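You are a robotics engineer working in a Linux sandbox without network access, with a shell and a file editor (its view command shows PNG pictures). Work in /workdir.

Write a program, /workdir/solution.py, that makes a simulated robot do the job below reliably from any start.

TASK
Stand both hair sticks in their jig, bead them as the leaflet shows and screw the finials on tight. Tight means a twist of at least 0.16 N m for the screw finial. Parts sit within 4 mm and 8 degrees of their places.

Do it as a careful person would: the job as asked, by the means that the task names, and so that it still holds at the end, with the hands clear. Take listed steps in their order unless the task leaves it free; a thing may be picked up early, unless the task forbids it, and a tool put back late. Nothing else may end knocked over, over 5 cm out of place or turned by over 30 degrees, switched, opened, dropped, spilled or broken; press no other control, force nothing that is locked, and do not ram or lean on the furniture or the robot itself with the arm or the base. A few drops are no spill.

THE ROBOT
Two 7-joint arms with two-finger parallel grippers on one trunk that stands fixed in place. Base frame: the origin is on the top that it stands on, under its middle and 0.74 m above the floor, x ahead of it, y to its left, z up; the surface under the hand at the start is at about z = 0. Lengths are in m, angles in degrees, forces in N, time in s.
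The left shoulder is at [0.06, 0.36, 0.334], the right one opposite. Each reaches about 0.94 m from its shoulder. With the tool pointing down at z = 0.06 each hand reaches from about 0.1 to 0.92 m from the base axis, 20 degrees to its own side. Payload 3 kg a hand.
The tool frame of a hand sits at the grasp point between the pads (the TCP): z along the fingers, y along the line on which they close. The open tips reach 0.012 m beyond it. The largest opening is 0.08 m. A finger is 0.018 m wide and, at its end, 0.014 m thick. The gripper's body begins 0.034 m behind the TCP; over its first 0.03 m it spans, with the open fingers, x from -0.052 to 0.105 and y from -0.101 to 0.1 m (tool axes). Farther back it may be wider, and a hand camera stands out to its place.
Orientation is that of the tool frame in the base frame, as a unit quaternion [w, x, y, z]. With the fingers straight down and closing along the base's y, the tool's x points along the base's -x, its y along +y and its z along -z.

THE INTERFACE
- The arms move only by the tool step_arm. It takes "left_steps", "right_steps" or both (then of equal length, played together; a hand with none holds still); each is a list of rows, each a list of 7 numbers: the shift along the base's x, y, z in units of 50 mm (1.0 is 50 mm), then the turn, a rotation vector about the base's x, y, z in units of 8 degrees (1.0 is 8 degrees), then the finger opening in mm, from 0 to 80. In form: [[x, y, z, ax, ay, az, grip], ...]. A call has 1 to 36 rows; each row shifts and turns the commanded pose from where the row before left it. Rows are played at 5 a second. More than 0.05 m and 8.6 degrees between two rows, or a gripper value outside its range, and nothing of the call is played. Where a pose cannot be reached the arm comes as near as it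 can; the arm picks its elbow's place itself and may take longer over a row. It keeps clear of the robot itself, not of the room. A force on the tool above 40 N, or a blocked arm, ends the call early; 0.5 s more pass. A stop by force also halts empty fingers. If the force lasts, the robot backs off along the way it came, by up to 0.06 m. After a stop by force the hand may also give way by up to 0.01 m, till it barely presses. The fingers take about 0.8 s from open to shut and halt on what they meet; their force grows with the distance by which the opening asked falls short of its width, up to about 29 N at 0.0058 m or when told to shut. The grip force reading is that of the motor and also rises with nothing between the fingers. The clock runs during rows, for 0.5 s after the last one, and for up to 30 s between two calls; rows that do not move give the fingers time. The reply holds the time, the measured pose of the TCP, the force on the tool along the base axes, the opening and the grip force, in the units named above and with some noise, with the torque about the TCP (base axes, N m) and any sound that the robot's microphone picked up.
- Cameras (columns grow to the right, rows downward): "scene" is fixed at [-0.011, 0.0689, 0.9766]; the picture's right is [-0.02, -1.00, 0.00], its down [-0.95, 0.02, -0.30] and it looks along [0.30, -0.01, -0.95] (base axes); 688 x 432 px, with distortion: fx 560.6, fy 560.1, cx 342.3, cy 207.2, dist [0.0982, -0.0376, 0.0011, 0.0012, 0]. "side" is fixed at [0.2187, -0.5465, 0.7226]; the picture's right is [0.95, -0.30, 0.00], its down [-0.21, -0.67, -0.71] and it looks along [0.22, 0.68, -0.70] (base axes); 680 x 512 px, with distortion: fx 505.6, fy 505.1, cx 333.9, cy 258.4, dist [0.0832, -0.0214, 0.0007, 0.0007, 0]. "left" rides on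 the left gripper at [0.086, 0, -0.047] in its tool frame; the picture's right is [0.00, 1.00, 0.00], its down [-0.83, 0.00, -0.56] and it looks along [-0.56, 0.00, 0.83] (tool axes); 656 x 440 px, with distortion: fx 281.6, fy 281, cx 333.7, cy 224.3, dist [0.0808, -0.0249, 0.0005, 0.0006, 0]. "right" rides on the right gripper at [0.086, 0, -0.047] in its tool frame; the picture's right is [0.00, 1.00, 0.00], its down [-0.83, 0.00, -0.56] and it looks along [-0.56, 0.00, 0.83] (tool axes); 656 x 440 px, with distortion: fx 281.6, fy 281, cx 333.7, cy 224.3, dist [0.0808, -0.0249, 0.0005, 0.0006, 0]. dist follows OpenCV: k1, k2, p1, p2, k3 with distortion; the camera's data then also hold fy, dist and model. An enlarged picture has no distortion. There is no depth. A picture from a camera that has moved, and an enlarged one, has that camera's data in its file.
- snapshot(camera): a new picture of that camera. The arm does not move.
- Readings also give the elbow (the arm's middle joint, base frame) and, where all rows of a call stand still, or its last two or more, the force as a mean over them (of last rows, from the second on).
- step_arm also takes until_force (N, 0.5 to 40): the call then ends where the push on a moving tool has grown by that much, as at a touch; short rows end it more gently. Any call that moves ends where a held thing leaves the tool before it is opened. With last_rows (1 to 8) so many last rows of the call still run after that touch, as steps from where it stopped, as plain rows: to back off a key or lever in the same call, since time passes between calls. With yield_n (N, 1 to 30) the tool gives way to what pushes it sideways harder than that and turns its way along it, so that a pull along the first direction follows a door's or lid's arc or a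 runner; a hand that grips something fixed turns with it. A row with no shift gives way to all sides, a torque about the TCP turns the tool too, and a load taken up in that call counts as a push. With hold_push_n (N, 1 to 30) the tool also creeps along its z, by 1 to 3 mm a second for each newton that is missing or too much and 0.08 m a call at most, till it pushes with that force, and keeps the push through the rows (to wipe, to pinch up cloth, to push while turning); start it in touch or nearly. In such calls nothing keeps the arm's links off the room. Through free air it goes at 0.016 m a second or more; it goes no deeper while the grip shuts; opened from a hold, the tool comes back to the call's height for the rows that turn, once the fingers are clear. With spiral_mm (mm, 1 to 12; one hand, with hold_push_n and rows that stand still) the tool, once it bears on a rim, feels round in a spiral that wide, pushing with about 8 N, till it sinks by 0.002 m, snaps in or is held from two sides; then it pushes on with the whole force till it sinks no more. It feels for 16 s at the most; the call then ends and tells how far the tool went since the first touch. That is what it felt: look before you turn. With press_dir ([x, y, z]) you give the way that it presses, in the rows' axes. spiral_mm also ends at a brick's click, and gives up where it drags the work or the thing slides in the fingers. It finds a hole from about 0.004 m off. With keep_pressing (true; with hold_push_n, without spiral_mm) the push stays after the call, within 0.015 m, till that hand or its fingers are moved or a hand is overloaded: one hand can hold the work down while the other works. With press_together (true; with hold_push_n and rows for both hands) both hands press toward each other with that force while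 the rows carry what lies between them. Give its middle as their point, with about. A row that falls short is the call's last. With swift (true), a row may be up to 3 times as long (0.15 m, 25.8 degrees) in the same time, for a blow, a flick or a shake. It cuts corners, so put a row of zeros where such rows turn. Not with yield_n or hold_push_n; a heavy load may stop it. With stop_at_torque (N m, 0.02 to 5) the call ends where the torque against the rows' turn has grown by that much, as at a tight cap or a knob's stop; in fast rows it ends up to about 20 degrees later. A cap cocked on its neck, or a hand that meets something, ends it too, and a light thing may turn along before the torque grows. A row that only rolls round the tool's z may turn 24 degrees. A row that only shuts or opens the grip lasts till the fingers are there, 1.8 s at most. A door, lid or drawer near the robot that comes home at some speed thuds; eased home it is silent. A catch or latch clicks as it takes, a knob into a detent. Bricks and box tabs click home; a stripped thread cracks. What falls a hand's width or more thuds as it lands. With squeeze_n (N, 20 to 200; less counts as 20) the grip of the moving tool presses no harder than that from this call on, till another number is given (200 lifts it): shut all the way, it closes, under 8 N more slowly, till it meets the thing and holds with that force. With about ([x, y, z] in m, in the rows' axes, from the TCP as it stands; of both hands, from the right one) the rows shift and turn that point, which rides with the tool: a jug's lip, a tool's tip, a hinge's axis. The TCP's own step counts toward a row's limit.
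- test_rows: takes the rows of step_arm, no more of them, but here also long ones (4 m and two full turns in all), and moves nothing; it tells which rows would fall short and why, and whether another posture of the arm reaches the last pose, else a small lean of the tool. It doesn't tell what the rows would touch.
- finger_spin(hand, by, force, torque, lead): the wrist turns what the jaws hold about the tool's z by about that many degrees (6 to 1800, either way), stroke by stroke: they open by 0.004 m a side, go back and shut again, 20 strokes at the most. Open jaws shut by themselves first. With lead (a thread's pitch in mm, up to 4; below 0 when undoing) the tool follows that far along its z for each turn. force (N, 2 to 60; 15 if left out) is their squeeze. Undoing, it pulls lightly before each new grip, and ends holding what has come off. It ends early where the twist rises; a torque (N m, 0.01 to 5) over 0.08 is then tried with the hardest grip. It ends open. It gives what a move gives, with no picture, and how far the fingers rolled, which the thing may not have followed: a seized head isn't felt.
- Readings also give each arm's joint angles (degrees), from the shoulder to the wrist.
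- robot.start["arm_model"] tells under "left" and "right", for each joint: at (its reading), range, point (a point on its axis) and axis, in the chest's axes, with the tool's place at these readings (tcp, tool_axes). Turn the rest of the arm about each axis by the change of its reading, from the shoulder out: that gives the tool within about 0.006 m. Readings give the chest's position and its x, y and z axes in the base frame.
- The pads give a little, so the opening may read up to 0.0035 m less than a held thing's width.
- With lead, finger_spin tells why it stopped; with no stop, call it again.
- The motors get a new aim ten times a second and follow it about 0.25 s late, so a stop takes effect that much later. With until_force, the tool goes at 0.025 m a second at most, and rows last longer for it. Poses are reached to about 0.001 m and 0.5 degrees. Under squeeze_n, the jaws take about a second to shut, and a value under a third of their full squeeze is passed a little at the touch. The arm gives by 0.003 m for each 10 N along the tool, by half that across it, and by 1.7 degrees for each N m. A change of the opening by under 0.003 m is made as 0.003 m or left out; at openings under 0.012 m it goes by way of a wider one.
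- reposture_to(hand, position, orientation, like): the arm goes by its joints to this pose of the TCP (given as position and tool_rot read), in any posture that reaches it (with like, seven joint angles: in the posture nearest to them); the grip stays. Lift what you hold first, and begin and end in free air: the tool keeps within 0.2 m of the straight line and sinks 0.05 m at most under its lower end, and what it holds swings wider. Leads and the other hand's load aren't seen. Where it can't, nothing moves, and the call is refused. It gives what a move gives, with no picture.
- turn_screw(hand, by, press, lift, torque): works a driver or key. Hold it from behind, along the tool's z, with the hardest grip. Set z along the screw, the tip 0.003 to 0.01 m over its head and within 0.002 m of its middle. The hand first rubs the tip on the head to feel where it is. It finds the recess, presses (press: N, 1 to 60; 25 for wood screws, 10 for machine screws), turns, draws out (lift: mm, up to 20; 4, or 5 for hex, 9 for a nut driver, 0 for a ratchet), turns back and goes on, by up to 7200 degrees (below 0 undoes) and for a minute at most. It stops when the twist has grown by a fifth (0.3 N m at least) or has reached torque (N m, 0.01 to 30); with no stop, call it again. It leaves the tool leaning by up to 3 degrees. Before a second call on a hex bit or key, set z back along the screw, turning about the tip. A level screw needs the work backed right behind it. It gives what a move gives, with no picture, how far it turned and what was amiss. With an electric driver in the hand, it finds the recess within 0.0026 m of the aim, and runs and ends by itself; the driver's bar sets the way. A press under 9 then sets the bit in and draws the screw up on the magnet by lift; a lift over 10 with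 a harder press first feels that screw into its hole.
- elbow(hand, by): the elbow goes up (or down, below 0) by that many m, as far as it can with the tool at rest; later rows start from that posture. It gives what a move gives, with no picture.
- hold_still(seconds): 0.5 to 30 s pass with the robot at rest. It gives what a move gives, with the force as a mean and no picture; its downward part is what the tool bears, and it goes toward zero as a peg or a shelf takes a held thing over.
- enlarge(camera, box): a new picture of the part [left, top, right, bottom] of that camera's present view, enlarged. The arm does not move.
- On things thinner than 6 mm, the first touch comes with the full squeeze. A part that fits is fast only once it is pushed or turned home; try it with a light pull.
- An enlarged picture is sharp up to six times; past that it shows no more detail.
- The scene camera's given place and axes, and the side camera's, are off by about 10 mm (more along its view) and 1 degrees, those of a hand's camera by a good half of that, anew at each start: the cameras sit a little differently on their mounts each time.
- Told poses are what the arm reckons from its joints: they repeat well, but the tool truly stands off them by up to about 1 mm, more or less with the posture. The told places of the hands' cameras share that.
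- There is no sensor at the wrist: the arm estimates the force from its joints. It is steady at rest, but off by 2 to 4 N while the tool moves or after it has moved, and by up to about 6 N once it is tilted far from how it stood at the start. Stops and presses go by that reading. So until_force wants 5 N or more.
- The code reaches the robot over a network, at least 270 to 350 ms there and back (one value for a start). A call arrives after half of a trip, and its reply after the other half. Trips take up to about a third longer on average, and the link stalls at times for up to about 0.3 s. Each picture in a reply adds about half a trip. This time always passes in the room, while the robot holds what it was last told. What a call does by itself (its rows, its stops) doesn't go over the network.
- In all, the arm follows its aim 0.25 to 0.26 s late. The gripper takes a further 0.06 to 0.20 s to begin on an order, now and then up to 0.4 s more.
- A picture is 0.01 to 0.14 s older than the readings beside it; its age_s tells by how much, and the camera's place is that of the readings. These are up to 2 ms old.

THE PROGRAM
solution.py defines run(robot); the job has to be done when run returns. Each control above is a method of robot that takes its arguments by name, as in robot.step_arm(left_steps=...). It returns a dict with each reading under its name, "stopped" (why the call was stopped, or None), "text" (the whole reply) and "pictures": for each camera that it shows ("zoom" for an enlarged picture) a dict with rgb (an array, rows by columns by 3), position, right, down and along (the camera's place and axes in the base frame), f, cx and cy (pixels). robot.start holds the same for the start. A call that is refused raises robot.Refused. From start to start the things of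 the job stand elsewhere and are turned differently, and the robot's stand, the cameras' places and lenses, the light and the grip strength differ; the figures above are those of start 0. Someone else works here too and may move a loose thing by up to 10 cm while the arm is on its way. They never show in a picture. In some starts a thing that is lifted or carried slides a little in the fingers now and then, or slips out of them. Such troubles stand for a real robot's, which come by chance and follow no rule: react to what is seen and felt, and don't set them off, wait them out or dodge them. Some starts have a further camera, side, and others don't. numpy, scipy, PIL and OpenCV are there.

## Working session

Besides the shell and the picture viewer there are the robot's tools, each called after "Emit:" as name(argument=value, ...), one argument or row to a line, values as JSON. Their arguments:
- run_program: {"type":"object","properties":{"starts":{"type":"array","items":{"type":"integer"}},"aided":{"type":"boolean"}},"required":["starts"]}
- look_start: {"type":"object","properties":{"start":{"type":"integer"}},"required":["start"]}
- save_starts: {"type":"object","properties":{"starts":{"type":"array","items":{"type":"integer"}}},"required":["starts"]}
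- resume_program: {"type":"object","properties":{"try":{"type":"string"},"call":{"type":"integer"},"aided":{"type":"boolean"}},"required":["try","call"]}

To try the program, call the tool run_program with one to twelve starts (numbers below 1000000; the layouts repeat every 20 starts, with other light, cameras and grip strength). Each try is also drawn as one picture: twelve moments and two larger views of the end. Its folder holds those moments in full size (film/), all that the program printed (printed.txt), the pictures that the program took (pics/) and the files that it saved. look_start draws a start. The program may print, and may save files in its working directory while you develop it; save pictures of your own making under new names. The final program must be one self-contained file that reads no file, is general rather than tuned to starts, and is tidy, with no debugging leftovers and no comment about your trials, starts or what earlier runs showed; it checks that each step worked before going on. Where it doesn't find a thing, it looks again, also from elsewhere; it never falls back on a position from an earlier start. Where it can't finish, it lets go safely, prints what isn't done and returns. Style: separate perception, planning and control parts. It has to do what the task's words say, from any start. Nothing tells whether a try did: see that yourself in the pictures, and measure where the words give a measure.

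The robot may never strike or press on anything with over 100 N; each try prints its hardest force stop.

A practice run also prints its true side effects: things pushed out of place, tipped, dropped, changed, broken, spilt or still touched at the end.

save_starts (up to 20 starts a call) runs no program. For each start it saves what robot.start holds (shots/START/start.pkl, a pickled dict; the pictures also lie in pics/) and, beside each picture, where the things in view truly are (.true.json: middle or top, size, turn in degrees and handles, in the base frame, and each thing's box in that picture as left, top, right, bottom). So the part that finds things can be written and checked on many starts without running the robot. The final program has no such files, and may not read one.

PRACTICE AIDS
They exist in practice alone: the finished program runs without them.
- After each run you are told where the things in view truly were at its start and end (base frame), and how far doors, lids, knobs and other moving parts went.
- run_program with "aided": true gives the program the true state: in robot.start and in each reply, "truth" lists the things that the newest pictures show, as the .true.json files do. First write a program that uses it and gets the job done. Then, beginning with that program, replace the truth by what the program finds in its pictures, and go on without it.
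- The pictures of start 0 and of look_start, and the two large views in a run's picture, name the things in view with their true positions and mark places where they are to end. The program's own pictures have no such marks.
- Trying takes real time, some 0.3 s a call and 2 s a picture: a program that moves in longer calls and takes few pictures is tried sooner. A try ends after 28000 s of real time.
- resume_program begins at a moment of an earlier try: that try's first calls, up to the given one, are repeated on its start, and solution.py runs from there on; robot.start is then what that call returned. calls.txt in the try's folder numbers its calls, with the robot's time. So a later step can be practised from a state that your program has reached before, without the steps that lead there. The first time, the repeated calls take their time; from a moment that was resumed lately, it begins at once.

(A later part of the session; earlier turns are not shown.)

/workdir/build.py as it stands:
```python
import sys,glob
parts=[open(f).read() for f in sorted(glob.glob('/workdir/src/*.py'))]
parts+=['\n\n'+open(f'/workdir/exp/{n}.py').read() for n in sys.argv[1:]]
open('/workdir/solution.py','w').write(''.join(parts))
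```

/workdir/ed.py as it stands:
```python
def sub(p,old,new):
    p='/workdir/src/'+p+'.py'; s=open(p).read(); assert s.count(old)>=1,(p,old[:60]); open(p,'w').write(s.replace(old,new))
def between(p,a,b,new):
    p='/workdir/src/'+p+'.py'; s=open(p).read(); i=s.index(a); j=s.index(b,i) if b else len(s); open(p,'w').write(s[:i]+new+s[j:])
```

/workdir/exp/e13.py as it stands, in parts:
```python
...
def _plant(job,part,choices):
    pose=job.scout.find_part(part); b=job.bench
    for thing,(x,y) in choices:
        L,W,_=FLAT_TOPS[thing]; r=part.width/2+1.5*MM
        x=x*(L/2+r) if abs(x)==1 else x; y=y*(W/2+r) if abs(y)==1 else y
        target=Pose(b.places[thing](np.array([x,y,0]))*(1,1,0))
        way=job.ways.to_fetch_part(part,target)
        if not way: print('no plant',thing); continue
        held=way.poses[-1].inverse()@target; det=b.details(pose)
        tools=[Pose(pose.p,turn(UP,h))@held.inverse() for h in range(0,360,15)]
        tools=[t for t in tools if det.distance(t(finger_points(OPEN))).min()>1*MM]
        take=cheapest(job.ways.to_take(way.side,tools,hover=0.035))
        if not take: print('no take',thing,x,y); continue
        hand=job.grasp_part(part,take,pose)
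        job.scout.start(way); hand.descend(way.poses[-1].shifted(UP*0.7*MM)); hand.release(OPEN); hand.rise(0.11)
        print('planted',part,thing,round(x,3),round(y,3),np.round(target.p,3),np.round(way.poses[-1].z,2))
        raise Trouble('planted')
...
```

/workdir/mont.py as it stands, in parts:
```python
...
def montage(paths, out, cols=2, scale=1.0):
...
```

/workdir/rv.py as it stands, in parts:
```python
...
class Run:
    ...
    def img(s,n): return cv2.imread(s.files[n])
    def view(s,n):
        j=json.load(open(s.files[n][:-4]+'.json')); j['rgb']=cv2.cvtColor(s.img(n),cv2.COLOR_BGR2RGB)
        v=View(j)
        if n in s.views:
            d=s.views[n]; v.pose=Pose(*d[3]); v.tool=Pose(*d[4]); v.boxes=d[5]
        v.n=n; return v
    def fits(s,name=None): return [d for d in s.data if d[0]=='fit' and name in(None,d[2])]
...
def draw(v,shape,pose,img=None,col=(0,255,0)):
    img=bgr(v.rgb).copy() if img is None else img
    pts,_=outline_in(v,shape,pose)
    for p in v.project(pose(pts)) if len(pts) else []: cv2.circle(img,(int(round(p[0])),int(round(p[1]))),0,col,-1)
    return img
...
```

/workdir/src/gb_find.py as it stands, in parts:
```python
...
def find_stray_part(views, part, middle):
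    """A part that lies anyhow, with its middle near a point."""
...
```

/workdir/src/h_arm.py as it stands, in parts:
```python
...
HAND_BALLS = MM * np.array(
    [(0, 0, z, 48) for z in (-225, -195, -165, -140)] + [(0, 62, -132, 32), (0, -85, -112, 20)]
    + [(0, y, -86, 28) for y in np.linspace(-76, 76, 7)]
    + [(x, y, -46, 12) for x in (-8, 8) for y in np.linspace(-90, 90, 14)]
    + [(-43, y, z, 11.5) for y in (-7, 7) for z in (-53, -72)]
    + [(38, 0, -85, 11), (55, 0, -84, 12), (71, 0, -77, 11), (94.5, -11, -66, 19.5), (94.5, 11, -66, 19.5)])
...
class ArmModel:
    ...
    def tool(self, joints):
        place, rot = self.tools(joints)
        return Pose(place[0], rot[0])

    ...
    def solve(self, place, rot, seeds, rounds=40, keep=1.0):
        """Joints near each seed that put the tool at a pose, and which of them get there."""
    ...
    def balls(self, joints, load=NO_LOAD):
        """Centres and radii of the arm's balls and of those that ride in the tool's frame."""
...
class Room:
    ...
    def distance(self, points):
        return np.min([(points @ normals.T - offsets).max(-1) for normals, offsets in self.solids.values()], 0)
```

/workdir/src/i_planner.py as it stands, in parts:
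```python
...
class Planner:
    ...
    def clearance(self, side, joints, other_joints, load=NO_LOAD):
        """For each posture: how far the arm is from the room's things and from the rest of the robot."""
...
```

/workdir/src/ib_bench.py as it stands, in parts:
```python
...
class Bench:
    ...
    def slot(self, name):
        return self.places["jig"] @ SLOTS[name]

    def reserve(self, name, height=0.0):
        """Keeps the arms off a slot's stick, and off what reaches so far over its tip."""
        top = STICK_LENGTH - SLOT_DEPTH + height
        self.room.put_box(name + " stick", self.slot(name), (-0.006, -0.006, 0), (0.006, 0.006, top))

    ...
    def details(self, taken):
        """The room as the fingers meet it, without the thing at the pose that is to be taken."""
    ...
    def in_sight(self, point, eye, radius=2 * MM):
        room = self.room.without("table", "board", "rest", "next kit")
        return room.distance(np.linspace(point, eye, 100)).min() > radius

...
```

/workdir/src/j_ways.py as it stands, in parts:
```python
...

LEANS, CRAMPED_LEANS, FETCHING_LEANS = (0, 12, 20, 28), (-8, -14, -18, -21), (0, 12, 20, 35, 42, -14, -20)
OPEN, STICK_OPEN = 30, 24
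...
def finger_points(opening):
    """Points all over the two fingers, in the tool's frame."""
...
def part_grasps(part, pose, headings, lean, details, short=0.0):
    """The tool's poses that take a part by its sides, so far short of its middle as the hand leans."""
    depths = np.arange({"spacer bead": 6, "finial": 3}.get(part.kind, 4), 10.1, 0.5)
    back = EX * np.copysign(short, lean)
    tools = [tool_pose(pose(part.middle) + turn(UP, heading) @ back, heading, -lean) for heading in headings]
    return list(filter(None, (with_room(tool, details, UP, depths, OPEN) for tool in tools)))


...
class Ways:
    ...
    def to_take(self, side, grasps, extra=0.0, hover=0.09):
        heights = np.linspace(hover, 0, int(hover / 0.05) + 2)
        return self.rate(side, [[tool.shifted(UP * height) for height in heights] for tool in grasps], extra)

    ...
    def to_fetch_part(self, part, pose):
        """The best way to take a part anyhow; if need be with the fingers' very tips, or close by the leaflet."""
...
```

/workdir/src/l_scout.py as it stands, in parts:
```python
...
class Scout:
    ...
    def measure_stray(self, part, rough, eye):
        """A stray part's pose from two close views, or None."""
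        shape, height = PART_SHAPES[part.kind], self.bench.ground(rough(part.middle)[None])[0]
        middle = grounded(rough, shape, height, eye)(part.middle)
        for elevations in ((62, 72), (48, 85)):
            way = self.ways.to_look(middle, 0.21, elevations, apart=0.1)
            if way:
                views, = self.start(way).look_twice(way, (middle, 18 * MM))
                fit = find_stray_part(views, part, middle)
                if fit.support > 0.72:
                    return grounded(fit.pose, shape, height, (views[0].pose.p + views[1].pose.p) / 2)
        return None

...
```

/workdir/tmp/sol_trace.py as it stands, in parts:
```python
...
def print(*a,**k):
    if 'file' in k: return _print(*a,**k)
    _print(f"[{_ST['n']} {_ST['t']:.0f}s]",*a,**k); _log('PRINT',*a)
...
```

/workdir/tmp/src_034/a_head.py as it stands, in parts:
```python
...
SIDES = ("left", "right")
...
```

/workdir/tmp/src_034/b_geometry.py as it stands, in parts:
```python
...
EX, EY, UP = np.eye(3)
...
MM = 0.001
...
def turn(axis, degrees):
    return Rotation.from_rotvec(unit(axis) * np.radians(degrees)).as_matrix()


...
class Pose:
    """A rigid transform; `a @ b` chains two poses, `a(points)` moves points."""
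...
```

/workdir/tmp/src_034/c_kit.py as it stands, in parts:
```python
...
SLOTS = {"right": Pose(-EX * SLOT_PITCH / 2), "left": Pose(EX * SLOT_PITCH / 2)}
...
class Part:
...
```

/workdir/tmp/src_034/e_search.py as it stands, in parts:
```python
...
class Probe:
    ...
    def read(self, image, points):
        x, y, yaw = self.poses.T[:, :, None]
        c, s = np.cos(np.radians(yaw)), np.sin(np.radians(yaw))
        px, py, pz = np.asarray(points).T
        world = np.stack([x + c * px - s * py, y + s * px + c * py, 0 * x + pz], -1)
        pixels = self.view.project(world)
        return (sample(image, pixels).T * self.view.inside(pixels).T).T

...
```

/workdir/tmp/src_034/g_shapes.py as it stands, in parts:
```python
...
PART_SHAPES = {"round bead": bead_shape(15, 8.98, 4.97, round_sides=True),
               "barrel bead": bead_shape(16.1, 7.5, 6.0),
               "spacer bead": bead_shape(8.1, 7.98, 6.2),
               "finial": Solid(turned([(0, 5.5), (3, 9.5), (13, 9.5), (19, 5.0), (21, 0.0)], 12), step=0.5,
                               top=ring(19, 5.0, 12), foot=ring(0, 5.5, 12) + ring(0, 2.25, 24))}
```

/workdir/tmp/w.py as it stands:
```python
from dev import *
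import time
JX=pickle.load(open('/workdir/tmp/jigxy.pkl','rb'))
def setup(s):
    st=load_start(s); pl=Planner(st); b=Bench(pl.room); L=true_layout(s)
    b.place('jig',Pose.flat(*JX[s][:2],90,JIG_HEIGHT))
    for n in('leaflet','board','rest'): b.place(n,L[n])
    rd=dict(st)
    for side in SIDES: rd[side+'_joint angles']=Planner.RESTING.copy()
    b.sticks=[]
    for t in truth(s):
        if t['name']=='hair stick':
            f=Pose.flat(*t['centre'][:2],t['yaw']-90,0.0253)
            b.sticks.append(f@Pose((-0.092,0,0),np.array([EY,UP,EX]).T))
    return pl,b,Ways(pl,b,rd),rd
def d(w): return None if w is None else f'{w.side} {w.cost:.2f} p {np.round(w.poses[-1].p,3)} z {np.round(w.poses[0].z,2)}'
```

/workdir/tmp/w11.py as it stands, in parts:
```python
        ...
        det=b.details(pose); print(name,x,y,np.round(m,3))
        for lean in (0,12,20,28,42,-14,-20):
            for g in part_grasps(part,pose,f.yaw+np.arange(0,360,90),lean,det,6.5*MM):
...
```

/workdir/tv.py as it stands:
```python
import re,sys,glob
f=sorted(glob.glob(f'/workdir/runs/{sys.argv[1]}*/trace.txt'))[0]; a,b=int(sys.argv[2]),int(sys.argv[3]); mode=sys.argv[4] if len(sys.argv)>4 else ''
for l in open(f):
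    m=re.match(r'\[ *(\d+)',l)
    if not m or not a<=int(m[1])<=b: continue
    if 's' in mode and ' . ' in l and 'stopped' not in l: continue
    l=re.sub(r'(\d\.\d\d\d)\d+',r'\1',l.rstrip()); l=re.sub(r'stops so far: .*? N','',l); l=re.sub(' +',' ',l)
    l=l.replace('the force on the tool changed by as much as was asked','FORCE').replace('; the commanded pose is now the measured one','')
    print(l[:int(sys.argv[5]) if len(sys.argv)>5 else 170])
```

```bash
cd /workdir && grep -n "passed its limit" runs/036_start26/trace.txt | cut -c1-260; python3 tv.py 036_start7 450 556 s 150 | grep -v "sup 0.[0-4]\|search" | head -30; python3 tv.py 036_start2 445 455 x 150
```

```text
265:[258  524.0]  . r step release/set_grip (294.0 151.6 13.4) g29.4 F [0.4, 0.5, 1.3] Mz 0.24 gf 0.1 stops so far: 1, the hardest at 40 N stopped in row 1 (right hand): the force on the tool passed its limit at 40 N (the readings are from after the stop); the
656:[584 1360.2]  . l step grasp_part/descend (340.5 114.6 14.1) g29.7 F [-0.1, -2.6, 1.2] Mz 0.02 gf 0.0 stops so far: 2, the hardest at 40 N stopped in row 12 (left hand): the force on the tool passed its limit at 40 N (the readings are from after the stop);
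[450 882.1] PRINT planted red round bead jig 0.0 0.038 [ 0.247 -0.02 0. ] [ 0.21 -0. -0.98]
[450 882.1] PRINT Trouble at 'thread a red round bead on the left stick': planted
[454 891.1] to_look way left cost 0.22 n 2 p (380.0 16.8 284.8) z [-0.31 0.18 -0.93] j [ 42. 1. 3. 121. 5. 77. -167.] 0.8s
[460 901.6] to_look way left cost 0.11 n 2 p (410.9 -182.1 173.7) z [-0.03 0. -1. ] j [ 49. 28. 9. 104. -3. 49. -121.] 0.6s
[466 909.2] board ['gold finial', 'gold spacer bead', 'gold finial']
[466 909.2] to_look way left cost 0.22 n 2 p (189.0 -0.5 232.2) z [-0.11 0.18 -0.98] j [ 61. -14. 9. 147. 5. 58. 6.] 0.5s
[471 918.0] find_stray_part red round bead [471] sup 0.98 p (249.2 -21.4 -0.7) z [-0.021 -0.014 1. ] yaw 30.0 1.1s
[471 918.0] to_look None 0.0s
[471 918.0] to_look way left cost 0.75 n 2 p (194.9 5.4 133.6) z [ 0.42 0.24 -0.87] j [ 66. 0. 12. 152. -41. 45. -39.] 0.2s
[477 927.6] find_stray_part red round bead [475, 477] sup 0.71 p (247.7 -21.1 14.9) z [ 0.003 0.012 -1. ] yaw 180.0 2.4s
[477 927.6] to_look way left cost 0.09 n 2 p (300.5 -124.5 215.9) z [-0. -0.01 -1. ] j [ 62. 7. 1. 128. 0. 44. -27.] 0.8s
[481 935.6] to_look way left cost 0.09 n 2 p (248.8 -84.4 215.9) z [-0.01 0.01 -1. ] j [ 64. -1. 3. 138. 0. 43. -173.] 0.6s
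[485 943.6] to_look way left cost 0.06 n 2 p (425.5 -8.7 232.2) z [ 0.18 -0.11 -0.98] j [ 44. -1. 1. 140. -7. 30. -159.] 0.8s
[488 949.2] to_look way left cost 0.11 n 2 p (229.7 -157.0 215.9) z [-0.01 -0.01 -1. ] j [ 71. 8. 1. 127. 1. 45. -79.] 0.4s
[493 955.4] to_look way right cost 0.64 n 2 p (248.8 135.6 215.9) z [-0.01 0.01 -1. ] j [ 67. 6. 2. 130. 1. 44. -51.] 0.4s
[499 968.9] to_look way right cost 0.22 n 2 p (462.7 -200.3 215.9) z [-0.01 0. -1. ] j [ 24. -9. -2. 148. -0. 42. -158.] 0.7s
[504 976.0] to_look way right cost 0.15 n 2 p (354.0 259.7 232.2) z [ 0.11 0.18 -0.98] j [ 62. 24. 3. 104. -3. 40. -173.] 0.7s
[507 983.6] to_look way right cost 0.16 n 2 p (531.6 -124.4 215.9) z [ 0.01 0.01 -1. ] j [ 26. 5. 0. 131. 1. 43. -34.] 0.3s
[511 991.0] to_look way right cost 0.06 n 2 p (525.6 -298.0 232.2) z [-0.18 -0.11 -0.98] j [ 12. 0. -3. 132. -5. 59. -18.] 0.4s
[514 994.6] to_look way right cost 0.11 n 2 p (531.6 95.6 215.9) z [ 0.01 0.01 -1. ] j [ 42. 25. 2. 102. -1. 52. -15.] 0.4s
[517 998.7] to_look None 0.1s
[517 998.7] to_look None 0.3s
[517 998.7] to_look way right cost 0.56 n 2 p (269.7 385.8 215.9) z [-0.01 0.01 -1. ] j [ 47. 63. 55. 56. -48. 80. -59.] 0.2s
[521 1004.5] to_look way left cost 0.70 n 2 p (325.5 -343.1 215.9) z [-0. -0.01 -1. ] j [ 69. 43. 0. 71. 0. 65. -21.] 0.2s
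[533 1023.2] to_look way right cost 0.67 n 2 p (405.5 302.6 215.9) z [ 0. 0.01 -1. ] j [ 62. 42. 1. 73. -0. 64. -27.] 0.3s
[543 1042.5] to_look way right cost 0.29 n 2 p (505.5 -343.1 215.9) z [-0. -0.01 -1. ] j [ 0. -7. 2. 146. -1. 41. 93.] 0.1s
[552 1050.2] to_look way left cost 0.74 n 2 p (531.6 295.6 215.9) z [ 0.01 0.01 -1. ] j [ 7. -2. 0. 141. -1. 42. 69.] 0.2s
[556 1065.0] PRINT Trouble at 'thread a red round bead on the left stick': cannot find a red round bead
[445 837.5] . l step thread_bead/leave_on_rod (281.0 -59.5 236.8) g29.5 F [0.1, 2.1, -0.1] Mz -0.1 gf 0.0
[446 837.5] find_seated_part purple round bead [446] sup 0.84 p (281.1 -59.7 172.6) z [-0. 0. 1.] yaw -0.0 0.1s
[446 837.5] ===== thread a red round bead on the left stick
[446 837.5] to_fetch_part red round bead way left cost 4.81 n 4 p (242.2 -19.3 123.5) z [ 0.21 -0. -0.98] j [ -32. -13. 103. 155. 5. 18. -113.] 4.9s
[447 846.1] . l repo _plant/grasp_part (287.7 -198.3 275.6) g29.5 F [-0.2, 2.1, -1.4] Mz 0.04 gf 0.1 j [45, 13, 27, 112, -17, 56, -103]
[448 849.4] . l repo _plant/grasp_part (296.4 -177.0 68.5) g29.5 F [-1.6, 1.9, -0.2] Mz 0.01 gf 0.1 j [39, 39, 30, 108, -30, 53, -3]
[449 850.4] . l step _plant/grasp_part (296.4 -177.1 68.8) g29.5 F [-1.5, 1.8, -0.1] Mz 0.01 gf 0.1
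[450 850.4] find_part_again red round bead [450] sup 0.82 p (297.3 -173.4 20.0) z [-0. -0. 1.] yaw 0.0 0.0s
[451 854.2] . l step grasp_part/descend (297.2 -177.5 34.0) g29.5 F [-1.2, 1.7, -2.2] Mz -0.04 gf 0.1
[452 855.6] . l step take/set_grip (297.3 -177.5 34.1) g16.6 F [-1.2, 2.0, -2.0] Mz -0.04 gf 38.2
[453 857.6] . l step _plant/grasp_part (297.8 -177.5 105.8) g16.6 F [1.6, 1.6, -2.3] Mz -0.11 gf 38.0
[454 859.1] . l repo _tb2/_plant (295.4 -198.3 172.4) g0.0 F [-1.3, -0.4, 4.4] Mz -0.11 gf 29.5 j [37, 29, 36, 108, -29, 58, -13] heard: thud stopped 
[454 859.1] PRINT Trouble at 'thread a red round bead on the left stick': the left hand is empty
[455 861.9] . l repo park/park (496.4 97.9 418.4) g0.0 F [1.7, 0.9, -1.4] Mz 0.05 gf 29.3 j [16, -6, 20, 112, -14, 81, -7]
```

```bash
cd /workdir && cat > tmp/w12.py <<'E'
exec(open('tmp/w.py').read())
import sys,time
part=Part('red','round bead')
FETCHING_LEANS=eval(sys.argv[1])
for s in map(int,sys.argv[2:]):
    pl,b,ways,rd=setup(s); b.sticks=[]
    for n in SLOTS: b.reserve(n); b.tips[n]=Pose(b.slot(n).p+UP*0.129)
    P=b.places; out=[]
    spots=[('jig',P['jig'],xy) for xy in ((0.015,0.038),(0.045,0.038),(-0.06,0.038),(0.015,-0.038),(0.045,-0.038),(-0.06,-0.038),(0.085,0.005),(-0.085,0.005))]
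    for name,f,(x,y) in spots:
        m=f(np.array([x,y,0]))*(1,1,0)+UP*0.009
        pose=Pose(m,turn(UP,f.yaw+24)@turn(EY,90))@Pose(-part.middle)
        w=ways.to_fetch_part(part,pose)
        out.append(f"({x},{y}):"+('NONE' if w is None else '%.1f/%d'%(w.cost,np.degrees(np.arcsin(w.poses[-1].x[2])))))
    print(s,' '.join(out),flush=True)
E
(python3 - "(0,12,20,35,42,-14,-20,-28)" 0 5 < tmp/w12.py > tmp/o1.txt &  python3 - "(0,12,20,35,42,-14,-20,-28)" 7 3 < tmp/w12.py > tmp/o2.txt; wait); cat tmp/o1.txt tmp/o2.txt
```

```text
0 (0.015,0.038):8.9/12 (0.045,0.038):NONE (-0.06,0.038):3.3/12 (0.015,-0.038):NONE (0.045,-0.038):NONE (-0.06,-0.038):3.0/12 (0.085,0.005):NONE (-0.085,0.005):NONE
5 (0.015,0.038):4.9/12 (0.045,0.038):NONE (-0.06,0.038):3.9/12 (0.015,-0.038):3.0/12 (0.045,-0.038):NONE (-0.06,-0.038):3.1/12 (0.085,0.005):NONE (-0.085,0.005):NONE
7 (0.015,0.038):3.0/12 (0.045,0.038):NONE (-0.06,0.038):3.2/12 (0.015,-0.038):NONE (0.045,-0.038):NONE (-0.06,-0.038):3.1/12 (0.085,0.005):NONE (-0.085,0.005):NONE
3 (0.015,0.038):4.9/12 (0.045,0.038):NONE (-0.06,0.038):4.9/12 (0.015,-0.038):3.6/12 (0.045,-0.038):NONE (-0.06,-0.038):3.2/12 (0.085,0.005):NONE (-0.085,0.005):NONE
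```

```bash
cd /workdir && python3 tv.py 036_start26 560 590 x 200 | grep -v "sup 0.[0-4]\|search"; sed -i 's/for lean in (0,12,20,28,42,-14,-20)/for lean in (-20,-24,-28,-33)/; s/((0,0.038),(0,0.06),(0.087,0),(-0.087,0))\]+\[(.board.,P\[.board.\],(-0.085,0))\]/((0.045,0.038),(0.045,-0.038),(0.085,0))]/; s/6.5\*MM/8*MM/' tmp/w11.py; python3 - 0 < tmp/w11.py
```

```text
[562 1313.2] . r step read_board/look_twice (249.9 169.9 173.6) g25.9 F [0.1, -0.3, 1.0] Mz 0.09 gf 0.0 
[563 1313.2] board ['gold finial', 'gold finial']
[563 1313.2] to_look way right cost 0.07 n 2 p (433.5 54.0 232.2) z [-0.11 -0.18 -0.98] j [ 52. 14. -3. 113. -2. 65. -11.] 0.5s
[564 1318.6] . r repo find_stray/tour (433.1 54.6 232.4) g25.9 F [0.2, -0.7, 0.9] Mz 0.08 gf 0.1 j [52, 14, -3, 113, -2, 65, -10] 
[565 1320.4] . r step find_stray/tour (433.8 53.9 232.5) g25.9 F [0.6, -0.8, 0.6] Mz 0.08 gf 0.1 
[568 1320.4] find_stray_part gold spacer bead [568] sup 0.59 p (379.4 210.5 27.4) z [-0.983 0.183 -0.024] yaw -95.5 0.7s
[569 1320.4] find_stray_part gold spacer bead [569] sup 0.90 p (341.4 114.5 0.7) z [-0.004 -0.009 1. ] yaw 30.0 0.7s
[569 1320.4] to_look way right cost 0.03 n 2 p (386.7 93.4 134.3) z [-0.14 -0.24 -0.96] j [ 55. 26. -0. 112. -2. 59. -4.] 0.9s
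[570 1327.1] . r repo find_stray/measure_stray (386.7 93.5 134.6) g25.9 F [0.6, -2.5, 0.8] Mz 0.19 gf 0.0 j [55, 26, 0, 112, -2, 59, -4] 
[571 1328.1] . r step find_stray/measure_stray (387.0 93.2 134.5) g25.9 F [0.5, -2.2, 0.9] Mz 0.19 gf 0.0 
[573 1330.6] . r step measure_stray/look_twice (299.8 143.6 134.1) g25.9 F [0.7, -1.3, 0.8] Mz -0.12 gf 0.0 
[574 1330.6] find_stray_part gold spacer bead [572, 574] sup 0.88 p (341.4 114.4 1.1) z [-0.017 -0.032 0.999] yaw 15.0 1.5s
[574 1330.6] to_take_part gold spacer bead way left cost 7.08 n 2 p (341.5 114.5 48.2) z [-0. -0.21 -0.98] j [ -41. 39. 58. 153. -86. 20. -175.]; (341.6 114.6 0.2) yaw 15.0 3.6s
[575 1339.0] . r repo park/park (476.5 -98.0 413.2) g25.9 F [0.4, -0.9, 1.1] Mz 0.22 gf 0.0 j [31, -7, 1, 113, 0, 82, 2] 
[576 1341.7] . r repo park/park (357.9 -359.2 601.7) g25.9 F [1.3, 0.1, 0.9] Mz 0.12 gf 0.1 j [0, -40, 0, 115, 0, 105, 0] 
[577 1347.2] . l repo take_part/grasp_part (421.8 273.7 563.8) g29.7 F [-1.3, -3.1, 2.4] Mz 0.23 gf 0.0 j [19, -39, 12, 129, -37, 84, -26] 
[578 1349.2] . l repo take_part/grasp_part (375.4 58.0 539.1) g29.7 F [-0.1, -1.6, -0.3] Mz 0.17 gf 0.1 j [39, -38, 22, 143, -74, 63, -51] 
[579 1351.4] . l repo take_part/grasp_part (470.6 108.2 241.9) g29.7 F [-0.3, -4.2, 2.5] Mz 0.38 gf 0.1 j [4, -6, 39, 146, -74, 48, -102] 
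[580 1353.6] . l repo take_part/grasp_part (415.0 135.5 76.3) g29.7 F [0.3, -2.7, 2.8] Mz -0.06 gf 0.1 j [-32, 24, 57, 148, -74, 29, -154] 
[581 1355.1] . l repo take_part/grasp_part (341.6 114.7 48.5) g29.7 F [0.6, -2.5, -0.7] Mz 0.08 gf 0.0 j [-40, 37, 57, 153, -86, 19, -175] 
[582 1356.2] . l step take_part/grasp_part (341.8 114.6 48.4) g29.7 F [1.3, -2.7, -0.1] Mz 0.07 gf 0.1 
[583 1356.2] find_part_again gold spacer bead [583] sup 0.77 p (340.9 114.2 0.2) z [-0.017 -0.032 0.999] yaw 15.0 0.1s
[584 1360.2] . l step grasp_part/descend (340.5 114.6 14.1) g29.7 F [-0.1, -2.6, 1.2] Mz 0.02 gf 0.0 stopped in row 12 (left hand): the force on the tool passed its limit at 40 N (the readings are fro
[585 1361.8] . l step take/set_grip (340.6 114.6 14.2) g14.6 F [0.0, -2.7, 1.4] Mz 0.01 gf 32.0 
[586 1363.8] . l step take_part/grasp_part (340.6 114.9 85.9) g14.6 F [0.5, -2.7, 1.1] Mz -0.1 gf 31.8 
[586 1363.8] to_thread left way left cost 2.95 n 4 p (303.4 504.4 235.9) z [-0.18 -0.16 -0.97] j [-99. -72. 65. 158. 52. 93. -34.] 0.3s
[587 1368.3] . l repo thread_bead/set_on_rod (451.5 59.4 224.8) g14.6 F [-0.2, -1.1, 0.3] Mz 0.03 gf 31.7 j [-20, -1, 64, 138, -43, 46, -139] 
[588 1370.5] . l repo thread_bead/set_on_rod (520.3 137.8 318.8) g14.6 F [0.3, -3.5, 0.8] Mz 0.1 gf 31.8 j [-25, -16, 58, 136, -35, 47, -123] 
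[589 1372.7] . l repo thread_bead/set_on_rod (467.5 449.4 318.4) g14.6 F [0.4, -3.0, 0.5] Mz -0.03 gf 32.1 j [-65, -38, 57, 144, 9, 58, -85] 
[590 1374.8] . l repo thread_bead/set_on_rod (339.6 623.3 314.5) g14.6 F [1.1, -2.2, 0.7] Mz 0.07 gf 31.8 j [-101, -57, 54, 153, 49, 65, -43] 
0 {'jig': (array([0.281, 0.085, 0.066]), 90), 'leaflet': (array([0.495, 0.041, 0.   ]), -81), 'board': (array([ 0.281, -0.147,  0.   ]), -66), 'rest': (array([0.258, 0.334, 0.   ]), -75)}
jig 0.045 0.038 [0.243 0.13  0.009]
    -20 [-0.9  0.  -0.3] ['-7 mast plate:-7#10', '-8 mast:-8#6']
    -24 [-0.9  0.  -0.4] ['-7 left stick:-7#11', '-11 right stick:-11#10']
    -28 [-0.9  0.  -0.5] ['2 left stick:2#11', '-11 mast:-11#6']
    -33 [-0.8  0.  -0.5] ['-2 table:-2#61', '-54 mast:-54#6']
jig 0.045 -0.038 [0.319 0.13  0.009]
    -20 [ 0.9 -0.  -0.3] ['0 jig:0#54', '-5 right stick:-5#12']
    -24 [ 0.9 -0.  -0.4] ['1 jig:1#54', '1 jig:1#54']
    -28 [ 0.9 -0.  -0.5] ['2 left wall:2#5', '2 jig:2#54']
    -33 [ 0.8 -0.  -0.5] ['-2 table:-2#61', '-2 table:-2#61']
jig 0.085 0 [0.281 0.17  0.009]
    -20 [ 0.   0.9 -0.3] ['-4 rest:-4#61', '-14 left stick:-14#11']
    -24 [ 0.   0.9 -0.4] ['-12 rest:-12#61', '-12 rest:-12#62']
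    -28 [ 0.   0.9 -0.5] ['-19 rest:-19#62', '-20 rest:-20#61']
    -33 [ 0.   0.8 -0.5] ['-30 rest:-30#62', '-30 rest:-30#61']
```

```bash
cd /workdir && python3 - <<'E'
exec(open('rv.py').read())
r=Run('036_start7'); ims=[]
part=Part('red','round bead')
for f in r.fits('find_stray_part'):
    if f[7]>0.5:
        print(f[1],f[3],round(f[7],2),np.round(f[6][0],4))
f=[f for f in r.fits('find_stray_part') if f[1]==477][0]
for n in f[3]: ims.append(draw(r.view(n),PART_SHAPES[part.kind],Pose(*f[6])))
ims.append(r.img(471))
montage(ims,'tmp/m.png',2,1.0)
E
```

```text
191 [191] 0.97 [ 0.4012 -0.2818  0.0014]
197 [195, 197] 0.94 [ 0.4015 -0.2821  0.0012]
214 [214] 0.98 [0.418  0.0144 0.0014]
219 [217, 219] 0.99 [0.4182 0.0145 0.0168]
316 [316] 0.53 [ 0.3834 -0.5413  0.0013]
318 [318] 0.98 [ 0.367  -0.3035  0.0021]
323 [321, 323] 0.95 [ 0.3665 -0.3042  0.0004]
341 [341] 0.54 [ 0.3964 -0.5431  0.0023]
342 [342] 0.96 [ 0.542  -0.3041  0.0016]
350 [348, 350] 0.96 [ 0.5422 -0.3042  0.0008]
409 [409] 0.88 [ 0.2601 -0.2955  0.0165]
415 [413, 415] 0.86 [ 0.2594 -0.2957  0.0158]
471 [471] 0.98 [ 0.2492 -0.0214 -0.0007]
477 [475, 477] 0.71 [ 0.2477 -0.0211  0.0149]
574 [574] 0.98 [ 0.2486 -0.0215  0.0154]
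580 [578, 580] 0.7 [ 0.2479 -0.0208  0.0014]
676 [676] 1.0 [ 0.2481 -0.0216  0.0153]
682 [680, 682] 0.72 [ 0.2479 -0.0209  0.0009]
779 [779] 0.99 [ 0.2483 -0.0211  0.0013]
785 [783, 785] 0.72 [ 0.248  -0.0208  0.0002]
```

View /workdir/tmp/m.png

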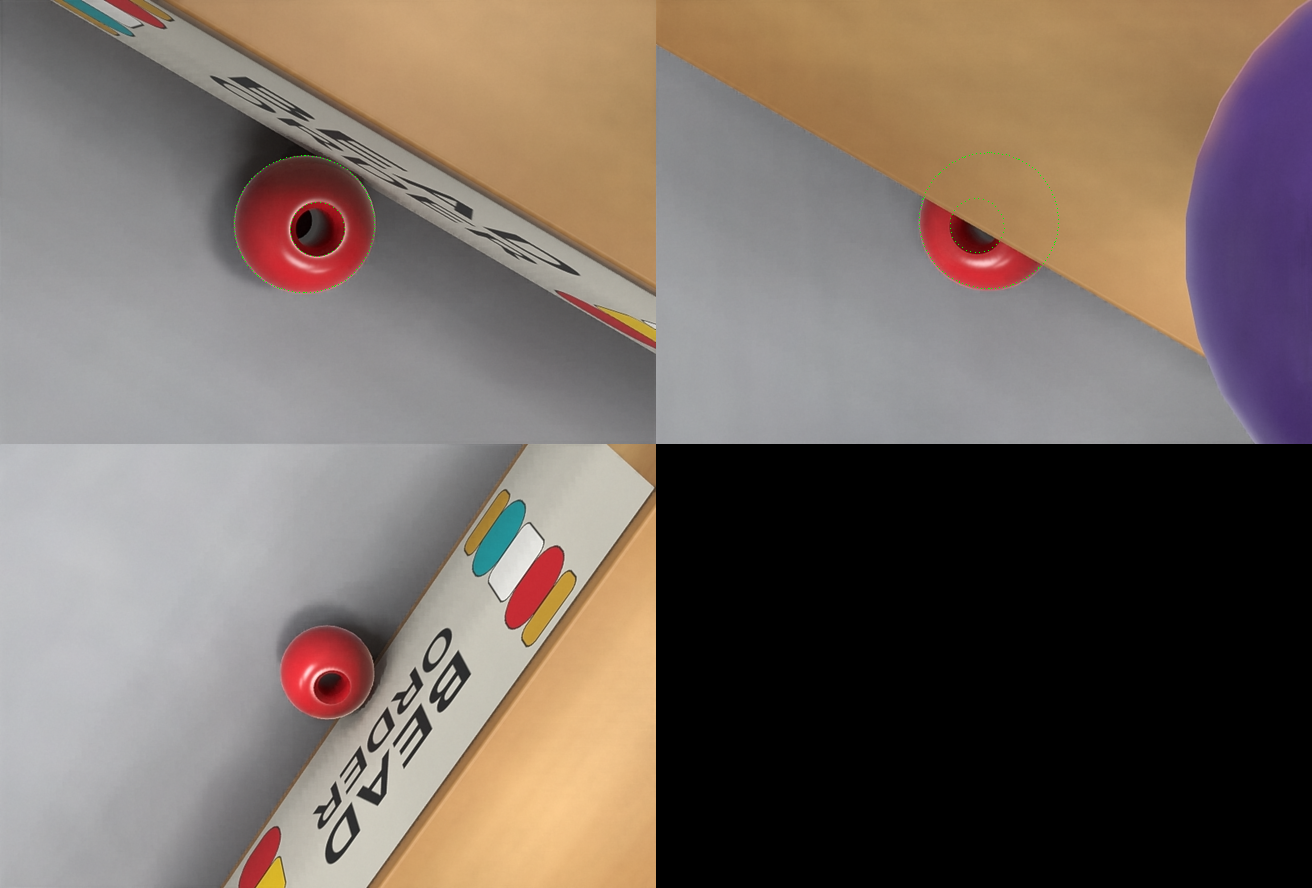

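```bash
cd /workdir && python3 - <<'E'
exec(open('tmp/w.py').read())
pl,b,ways,rd=setup(6)
for n in SLOTS: b.reserve(n)
print({k:(np.round(v.p,3),round(v.yaw)) for k,v in b.places.items()})
arm=pl.arms['left']; q0=np.array([-40,37,57,153,-86,19,-175.])
t=arm.tool(q0); tool=Pose(np.array([340.5,114.6,14.1])*MM,t.rot)
q=arm.solve(tool.p,tool.rot,q0)[0][0]; print(q)
cen,rad,link=arm.balls(q); cen=cen[0]; mv=link>=2
for n,(N,o) in pl.room.solids.items():
    ds=((cen[mv]@N.T-o).max(-1))-rad[mv]
    if ds.min()<0.04: print(n,round(ds.min()*1000),ds.argmin(),link[mv][ds.argmin()],np.round(cen[mv][ds.argmin()],3))
print('clear',pl.clearance('left',q[None],pl.RESTING))
print('fingers',tool(finger_points(30))[:,2].min())
E
grep -h "passed its limit" runs/03[0-4]*/trace.txt runs/02[6-9]*/trace.txt | grep " \. " | cut -c1-140
```

```text
{'jig': (array([0.275, 0.467, 0.066]), 90), 'leaflet': (array([0.478, 0.456, 0.   ]), -103), 'board': (array([0.29, 0.24, 0.  ]), -75), 'rest': (array([0.206, 0.761, 0.   ]), -75)}
[ -32.8044   42.5526   49.0528  149.2963  -98.3766   19.4207 -164.9736]
next kit 18 62 6 [0.328 0.035 0.098]
board 5 56 6 [0.333 0.167 0.057]
clear [0.0046]
fingers 0.0014119071109939627
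[124  229.6]  . r step take_stick/descend (338.3 427.3 15.2) g24.4 F [-0.9, -0.7, 3.8] Mz 0.1 gf 0.0 stops so far: 1, the hardest at 40 N st
[423  732.0]  . l repo put_away/lay_down (440.5 -223.5 188.3) g17.9 F [0.9, -0.1, 1.8] Mz -0.01 gf 32.9 j [52, 35, 3, 90, 13, 56, 79] stops 
[428  743.0]  . l repo put_away/lay_down (498.4 -207.3 184.3) g17.9 F [0.6, -0.7, 0.1] Mz 0.12 gf 32.2 j [49, 40, 1, 82, 12, 60, 68] stops s
[348  557.1]  . l repo put_away/lay_down (415.2 59.1 192.6) g17.8 F [-3.1, 0.1, 6.5] Mz -0.15 gf 40.2 j [44, -3, -3, 147, 0, 31, -90] stops 
[352  566.7]  . l repo put_away/lay_down (477.4 138.2 194.3) g17.5 F [-1.3, -0.4, 3.8] Mz -0.08 gf 40.9 j [22, 0, 6, 142, -3, 39, -115] stop
[360  582.4]  . l repo _rb2/read_board (380.2 -133.2 214.4) g17.5 F [-2.0, -0.4, 2.2] Mz -0.16 gf 41.3 j [49, 16, 8, 116, 1, 50, -94] stops 
[362  586.9]  . l repo put_away/lay_down (436.5 -3.4 181.9) g17.5 F [-0.6, -0.2, 1.4] Mz -0.17 gf 41.4 j [37, 8, 6, 133, 0, 37, -123] stops 
[675 1157.5]  . l repo put_away/lay_down (367.2 -59.6 181.0) g18.9 F [-1.3, 0.6, 2.8] Mz -0.04 gf 30.0 j [28, 9, 22, 133, 17, 40, 76] stops 
[259  438.8]  . l step take/set_grip (215.6 -114.0 24.9) g23.1 F [2.2, -0.3, 0.9] Mz 0.15 gf 0.1 stops so far: 1, the hardest at 40 N stoppe
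```

```bash
cd /workdir && python3 - <<'E'
exec(open('ed.py').read())
sub('l_scout','''                fit = find_stray_part(views, part, middle)
                if fit.support > 0.72:''','''                fit = find_stray_part(views, part, middle)
                whole = all(self.bench.in_sight(middle, view.pose.p, 5 * MM) for view in views)
                if fit.support > (0.72 if whole else 0.6):''')
E
(python3 - "(0,12,20,35,42,-14,-20,-30)" 0 < tmp/w12.py > tmp/o1.txt &  python3 - "(0,12,20,35,42,-14,-20,-30)" 7  < tmp/w12.py > tmp/o2.txt; wait); cat tmp/o1.txt tmp/o2.txt
```

```text
0 (0.015,0.038):8.9/12 (0.045,0.038):NONE (-0.06,0.038):3.3/12 (0.015,-0.038):NONE (0.045,-0.038):NONE (-0.06,-0.038):3.0/12 (0.085,0.005):NONE (-0.085,0.005):NONE
7 (0.015,0.038):3.0/12 (0.045,0.038):NONE (-0.06,0.038):3.2/12 (0.015,-0.038):NONE (0.045,-0.038):NONE (-0.06,-0.038):3.1/12 (0.085,0.005):NONE (-0.085,0.005):NONE
```

```bash
cd /workdir && python3 - <<'E'
exec(open('tmp/w.py').read())
part=Part('red','round bead')
pl,b,ways,rd=setup(0); b.sticks=[]
for n in SLOTS: b.reserve(n)
f=b.places['jig']
for x,y in ((0.045,-0.038),(0.045,0.038)):
  m=f(np.array([x,y,0]))*(1,1,0)+UP*0.009
  pose=Pose(m,turn(UP,f.yaw+24)@turn(EY,90))@Pose(-part.middle); det=b.details(pose)
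  for lean in (-28,-30,-31):
    for short in (6.5,8):
        g=part_grasps(part,pose,f.yaw+np.arange(0,360,90),lean,det,short*MM)
        for t in g:
            print(x,y,lean,short,np.round(t.p,3),round((b.room.distance(t(HAND_BALLS[:,:3]))-HAND_BALLS[:,3]).min()*1000,1),[[round(w.cost,1) for w in ways.to_take(s,[t],hover=h)] for s in SIDES for h in (0.035,0.11)])
E
```

```text
0.045 -0.038 -28 6.5 [0.326 0.13  0.014] 2.5 [[np.float64(103.5)], [np.float64(103.5)], [np.float64(3.1)], [np.float64(3.1)]]
0.045 -0.038 -28 8 [0.327 0.13  0.014] 2.5 [[np.float64(103.2)], [np.float64(103.2)], [np.float64(3.1)], [np.float64(3.1)]]
0.045 -0.038 -30 6.5 [0.326 0.13  0.014] 2.9 [[np.float64(2.8)], [np.float64(2.8)], [np.float64(2.9)], [np.float64(3.0)]]
0.045 -0.038 -30 8 [0.327 0.13  0.014] 2.9 [[np.float64(2.8)], [np.float64(2.8)], [np.float64(2.9)], [np.float64(2.9)]]
0.045 -0.038 -31 6.5 [0.326 0.13  0.014] 2.4 [[np.float64(2.9)], [np.float64(2.8)], [np.float64(3.0)], [np.float64(3.0)]]
0.045 -0.038 -31 8 [0.327 0.13  0.014] 2.4 [[np.float64(2.9)], [np.float64(2.8)], [np.float64(3.0)], [np.float64(3.0)]]
0.045 0.038 -28 6.5 [0.237 0.13  0.014] 2.5 [[np.float64(104.4)], [np.float64(110.0)], [np.float64(107.5)], [np.float64(107.0)]]
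0.045 0.038 -28 8 [0.235 0.13  0.014] 2.5 [[np.float64(104.1)], [np.float64(110.1)], [np.float64(107.4)], [np.float64(107.0)]]
0.045 0.038 -30 6.5 [0.237 0.13  0.014] 2.9 [[np.float64(3.9)], [np.float64(109.4)], [np.float64(112.1)], [np.float64(111.5)]]
0.045 0.038 -30 8 [0.235 0.13  0.014] 2.9 [[np.float64(3.9)], [np.float64(109.1)], [np.float64(112.5)], [np.float64(112.0)]]
0.045 0.038 -31 6.5 [0.237 0.13  0.014] 2.4 [[np.float64(4.0)], [np.float64(108.6)], [np.float64(115.4)], [np.float64(114.8)]]
0.045 0.038 -31 8 [0.235 0.13  0.014] 2.4 [[np.float64(4.0)], [np.float64(108.4)], [np.float64(116.0)], [np.float64(115.4)]]
```

```bash
cd /workdir && python3 - <<'E'
exec(open('ed.py').read())
sub('j_ways','(0, 12, 20, 35, 42, -14, -20)','(0, 12, 20, 35, 42, -14, -20, -30)')
E
(python3 - 0 0 5 < tmp/w12.py > tmp/o1.txt &  python3 - 0 7 3 < tmp/w12.py > tmp/o2.txt; wait); cat tmp/o1.txt tmp/o2.txt
```

```text
0 (0.015,0.038):8.9/12 (0.045,0.038):NONE (-0.06,0.038):3.2/12 (0.015,-0.038):3.0/-29 (0.045,-0.038):2.8/-29 (-0.06,-0.038):3.0/12 (0.085,0.005):NONE (-0.085,0.005):NONE
5 (0.015,0.038):4.9/12 (0.045,0.038):NONE (-0.06,0.038):4.0/12 (0.015,-0.038):3.1/12 (0.045,-0.038):NONE (-0.06,-0.038):3.1/12 (0.085,0.005):2.8/-29 (-0.085,0.005):NONE
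7 (0.015,0.038):3.0/12 (0.045,0.038):NONE (-0.06,0.038):10.3/12 (0.015,-0.038):3.0/-29 (0.045,-0.038):3.0/-29 (-0.06,-0.038):3.2/12 (0.085,0.005):NONE (-0.085,0.005):NONE
3 (0.015,0.038):4.9/12 (0.045,0.038):NONE (-0.06,0.038):4.9/12 (0.015,-0.038):2.9/-29 (0.045,-0.038):2.9/-29 (-0.06,-0.038):3.2/12 (0.085,0.005):2.8/-29 (-0.085,0.005):NONE
```

```bash
cd /workdir && python3 - <<'E'
s=open('exp/e13.py').read()
a=s.index('_SPOTS='); b=s.index('\n',a)
s=s[:a]+"_SPOTS={2:[('jig',(0.045,-1))],3:[('jig',(0.0,1))],5:[('jig',(-0.06,-1))],6:[('jig',(0.015,-1))],7:[('jig',(-0.06,1))],8:[('jig',(0.03,-1))]}"+s[b:]
s=s.replace("part.width/2+1.5*MM","part.width/2+2.5*MM")
open('exp/e13.py','w').write(s)
E
python3 build.py trace e13
```

```text
(no output)
```

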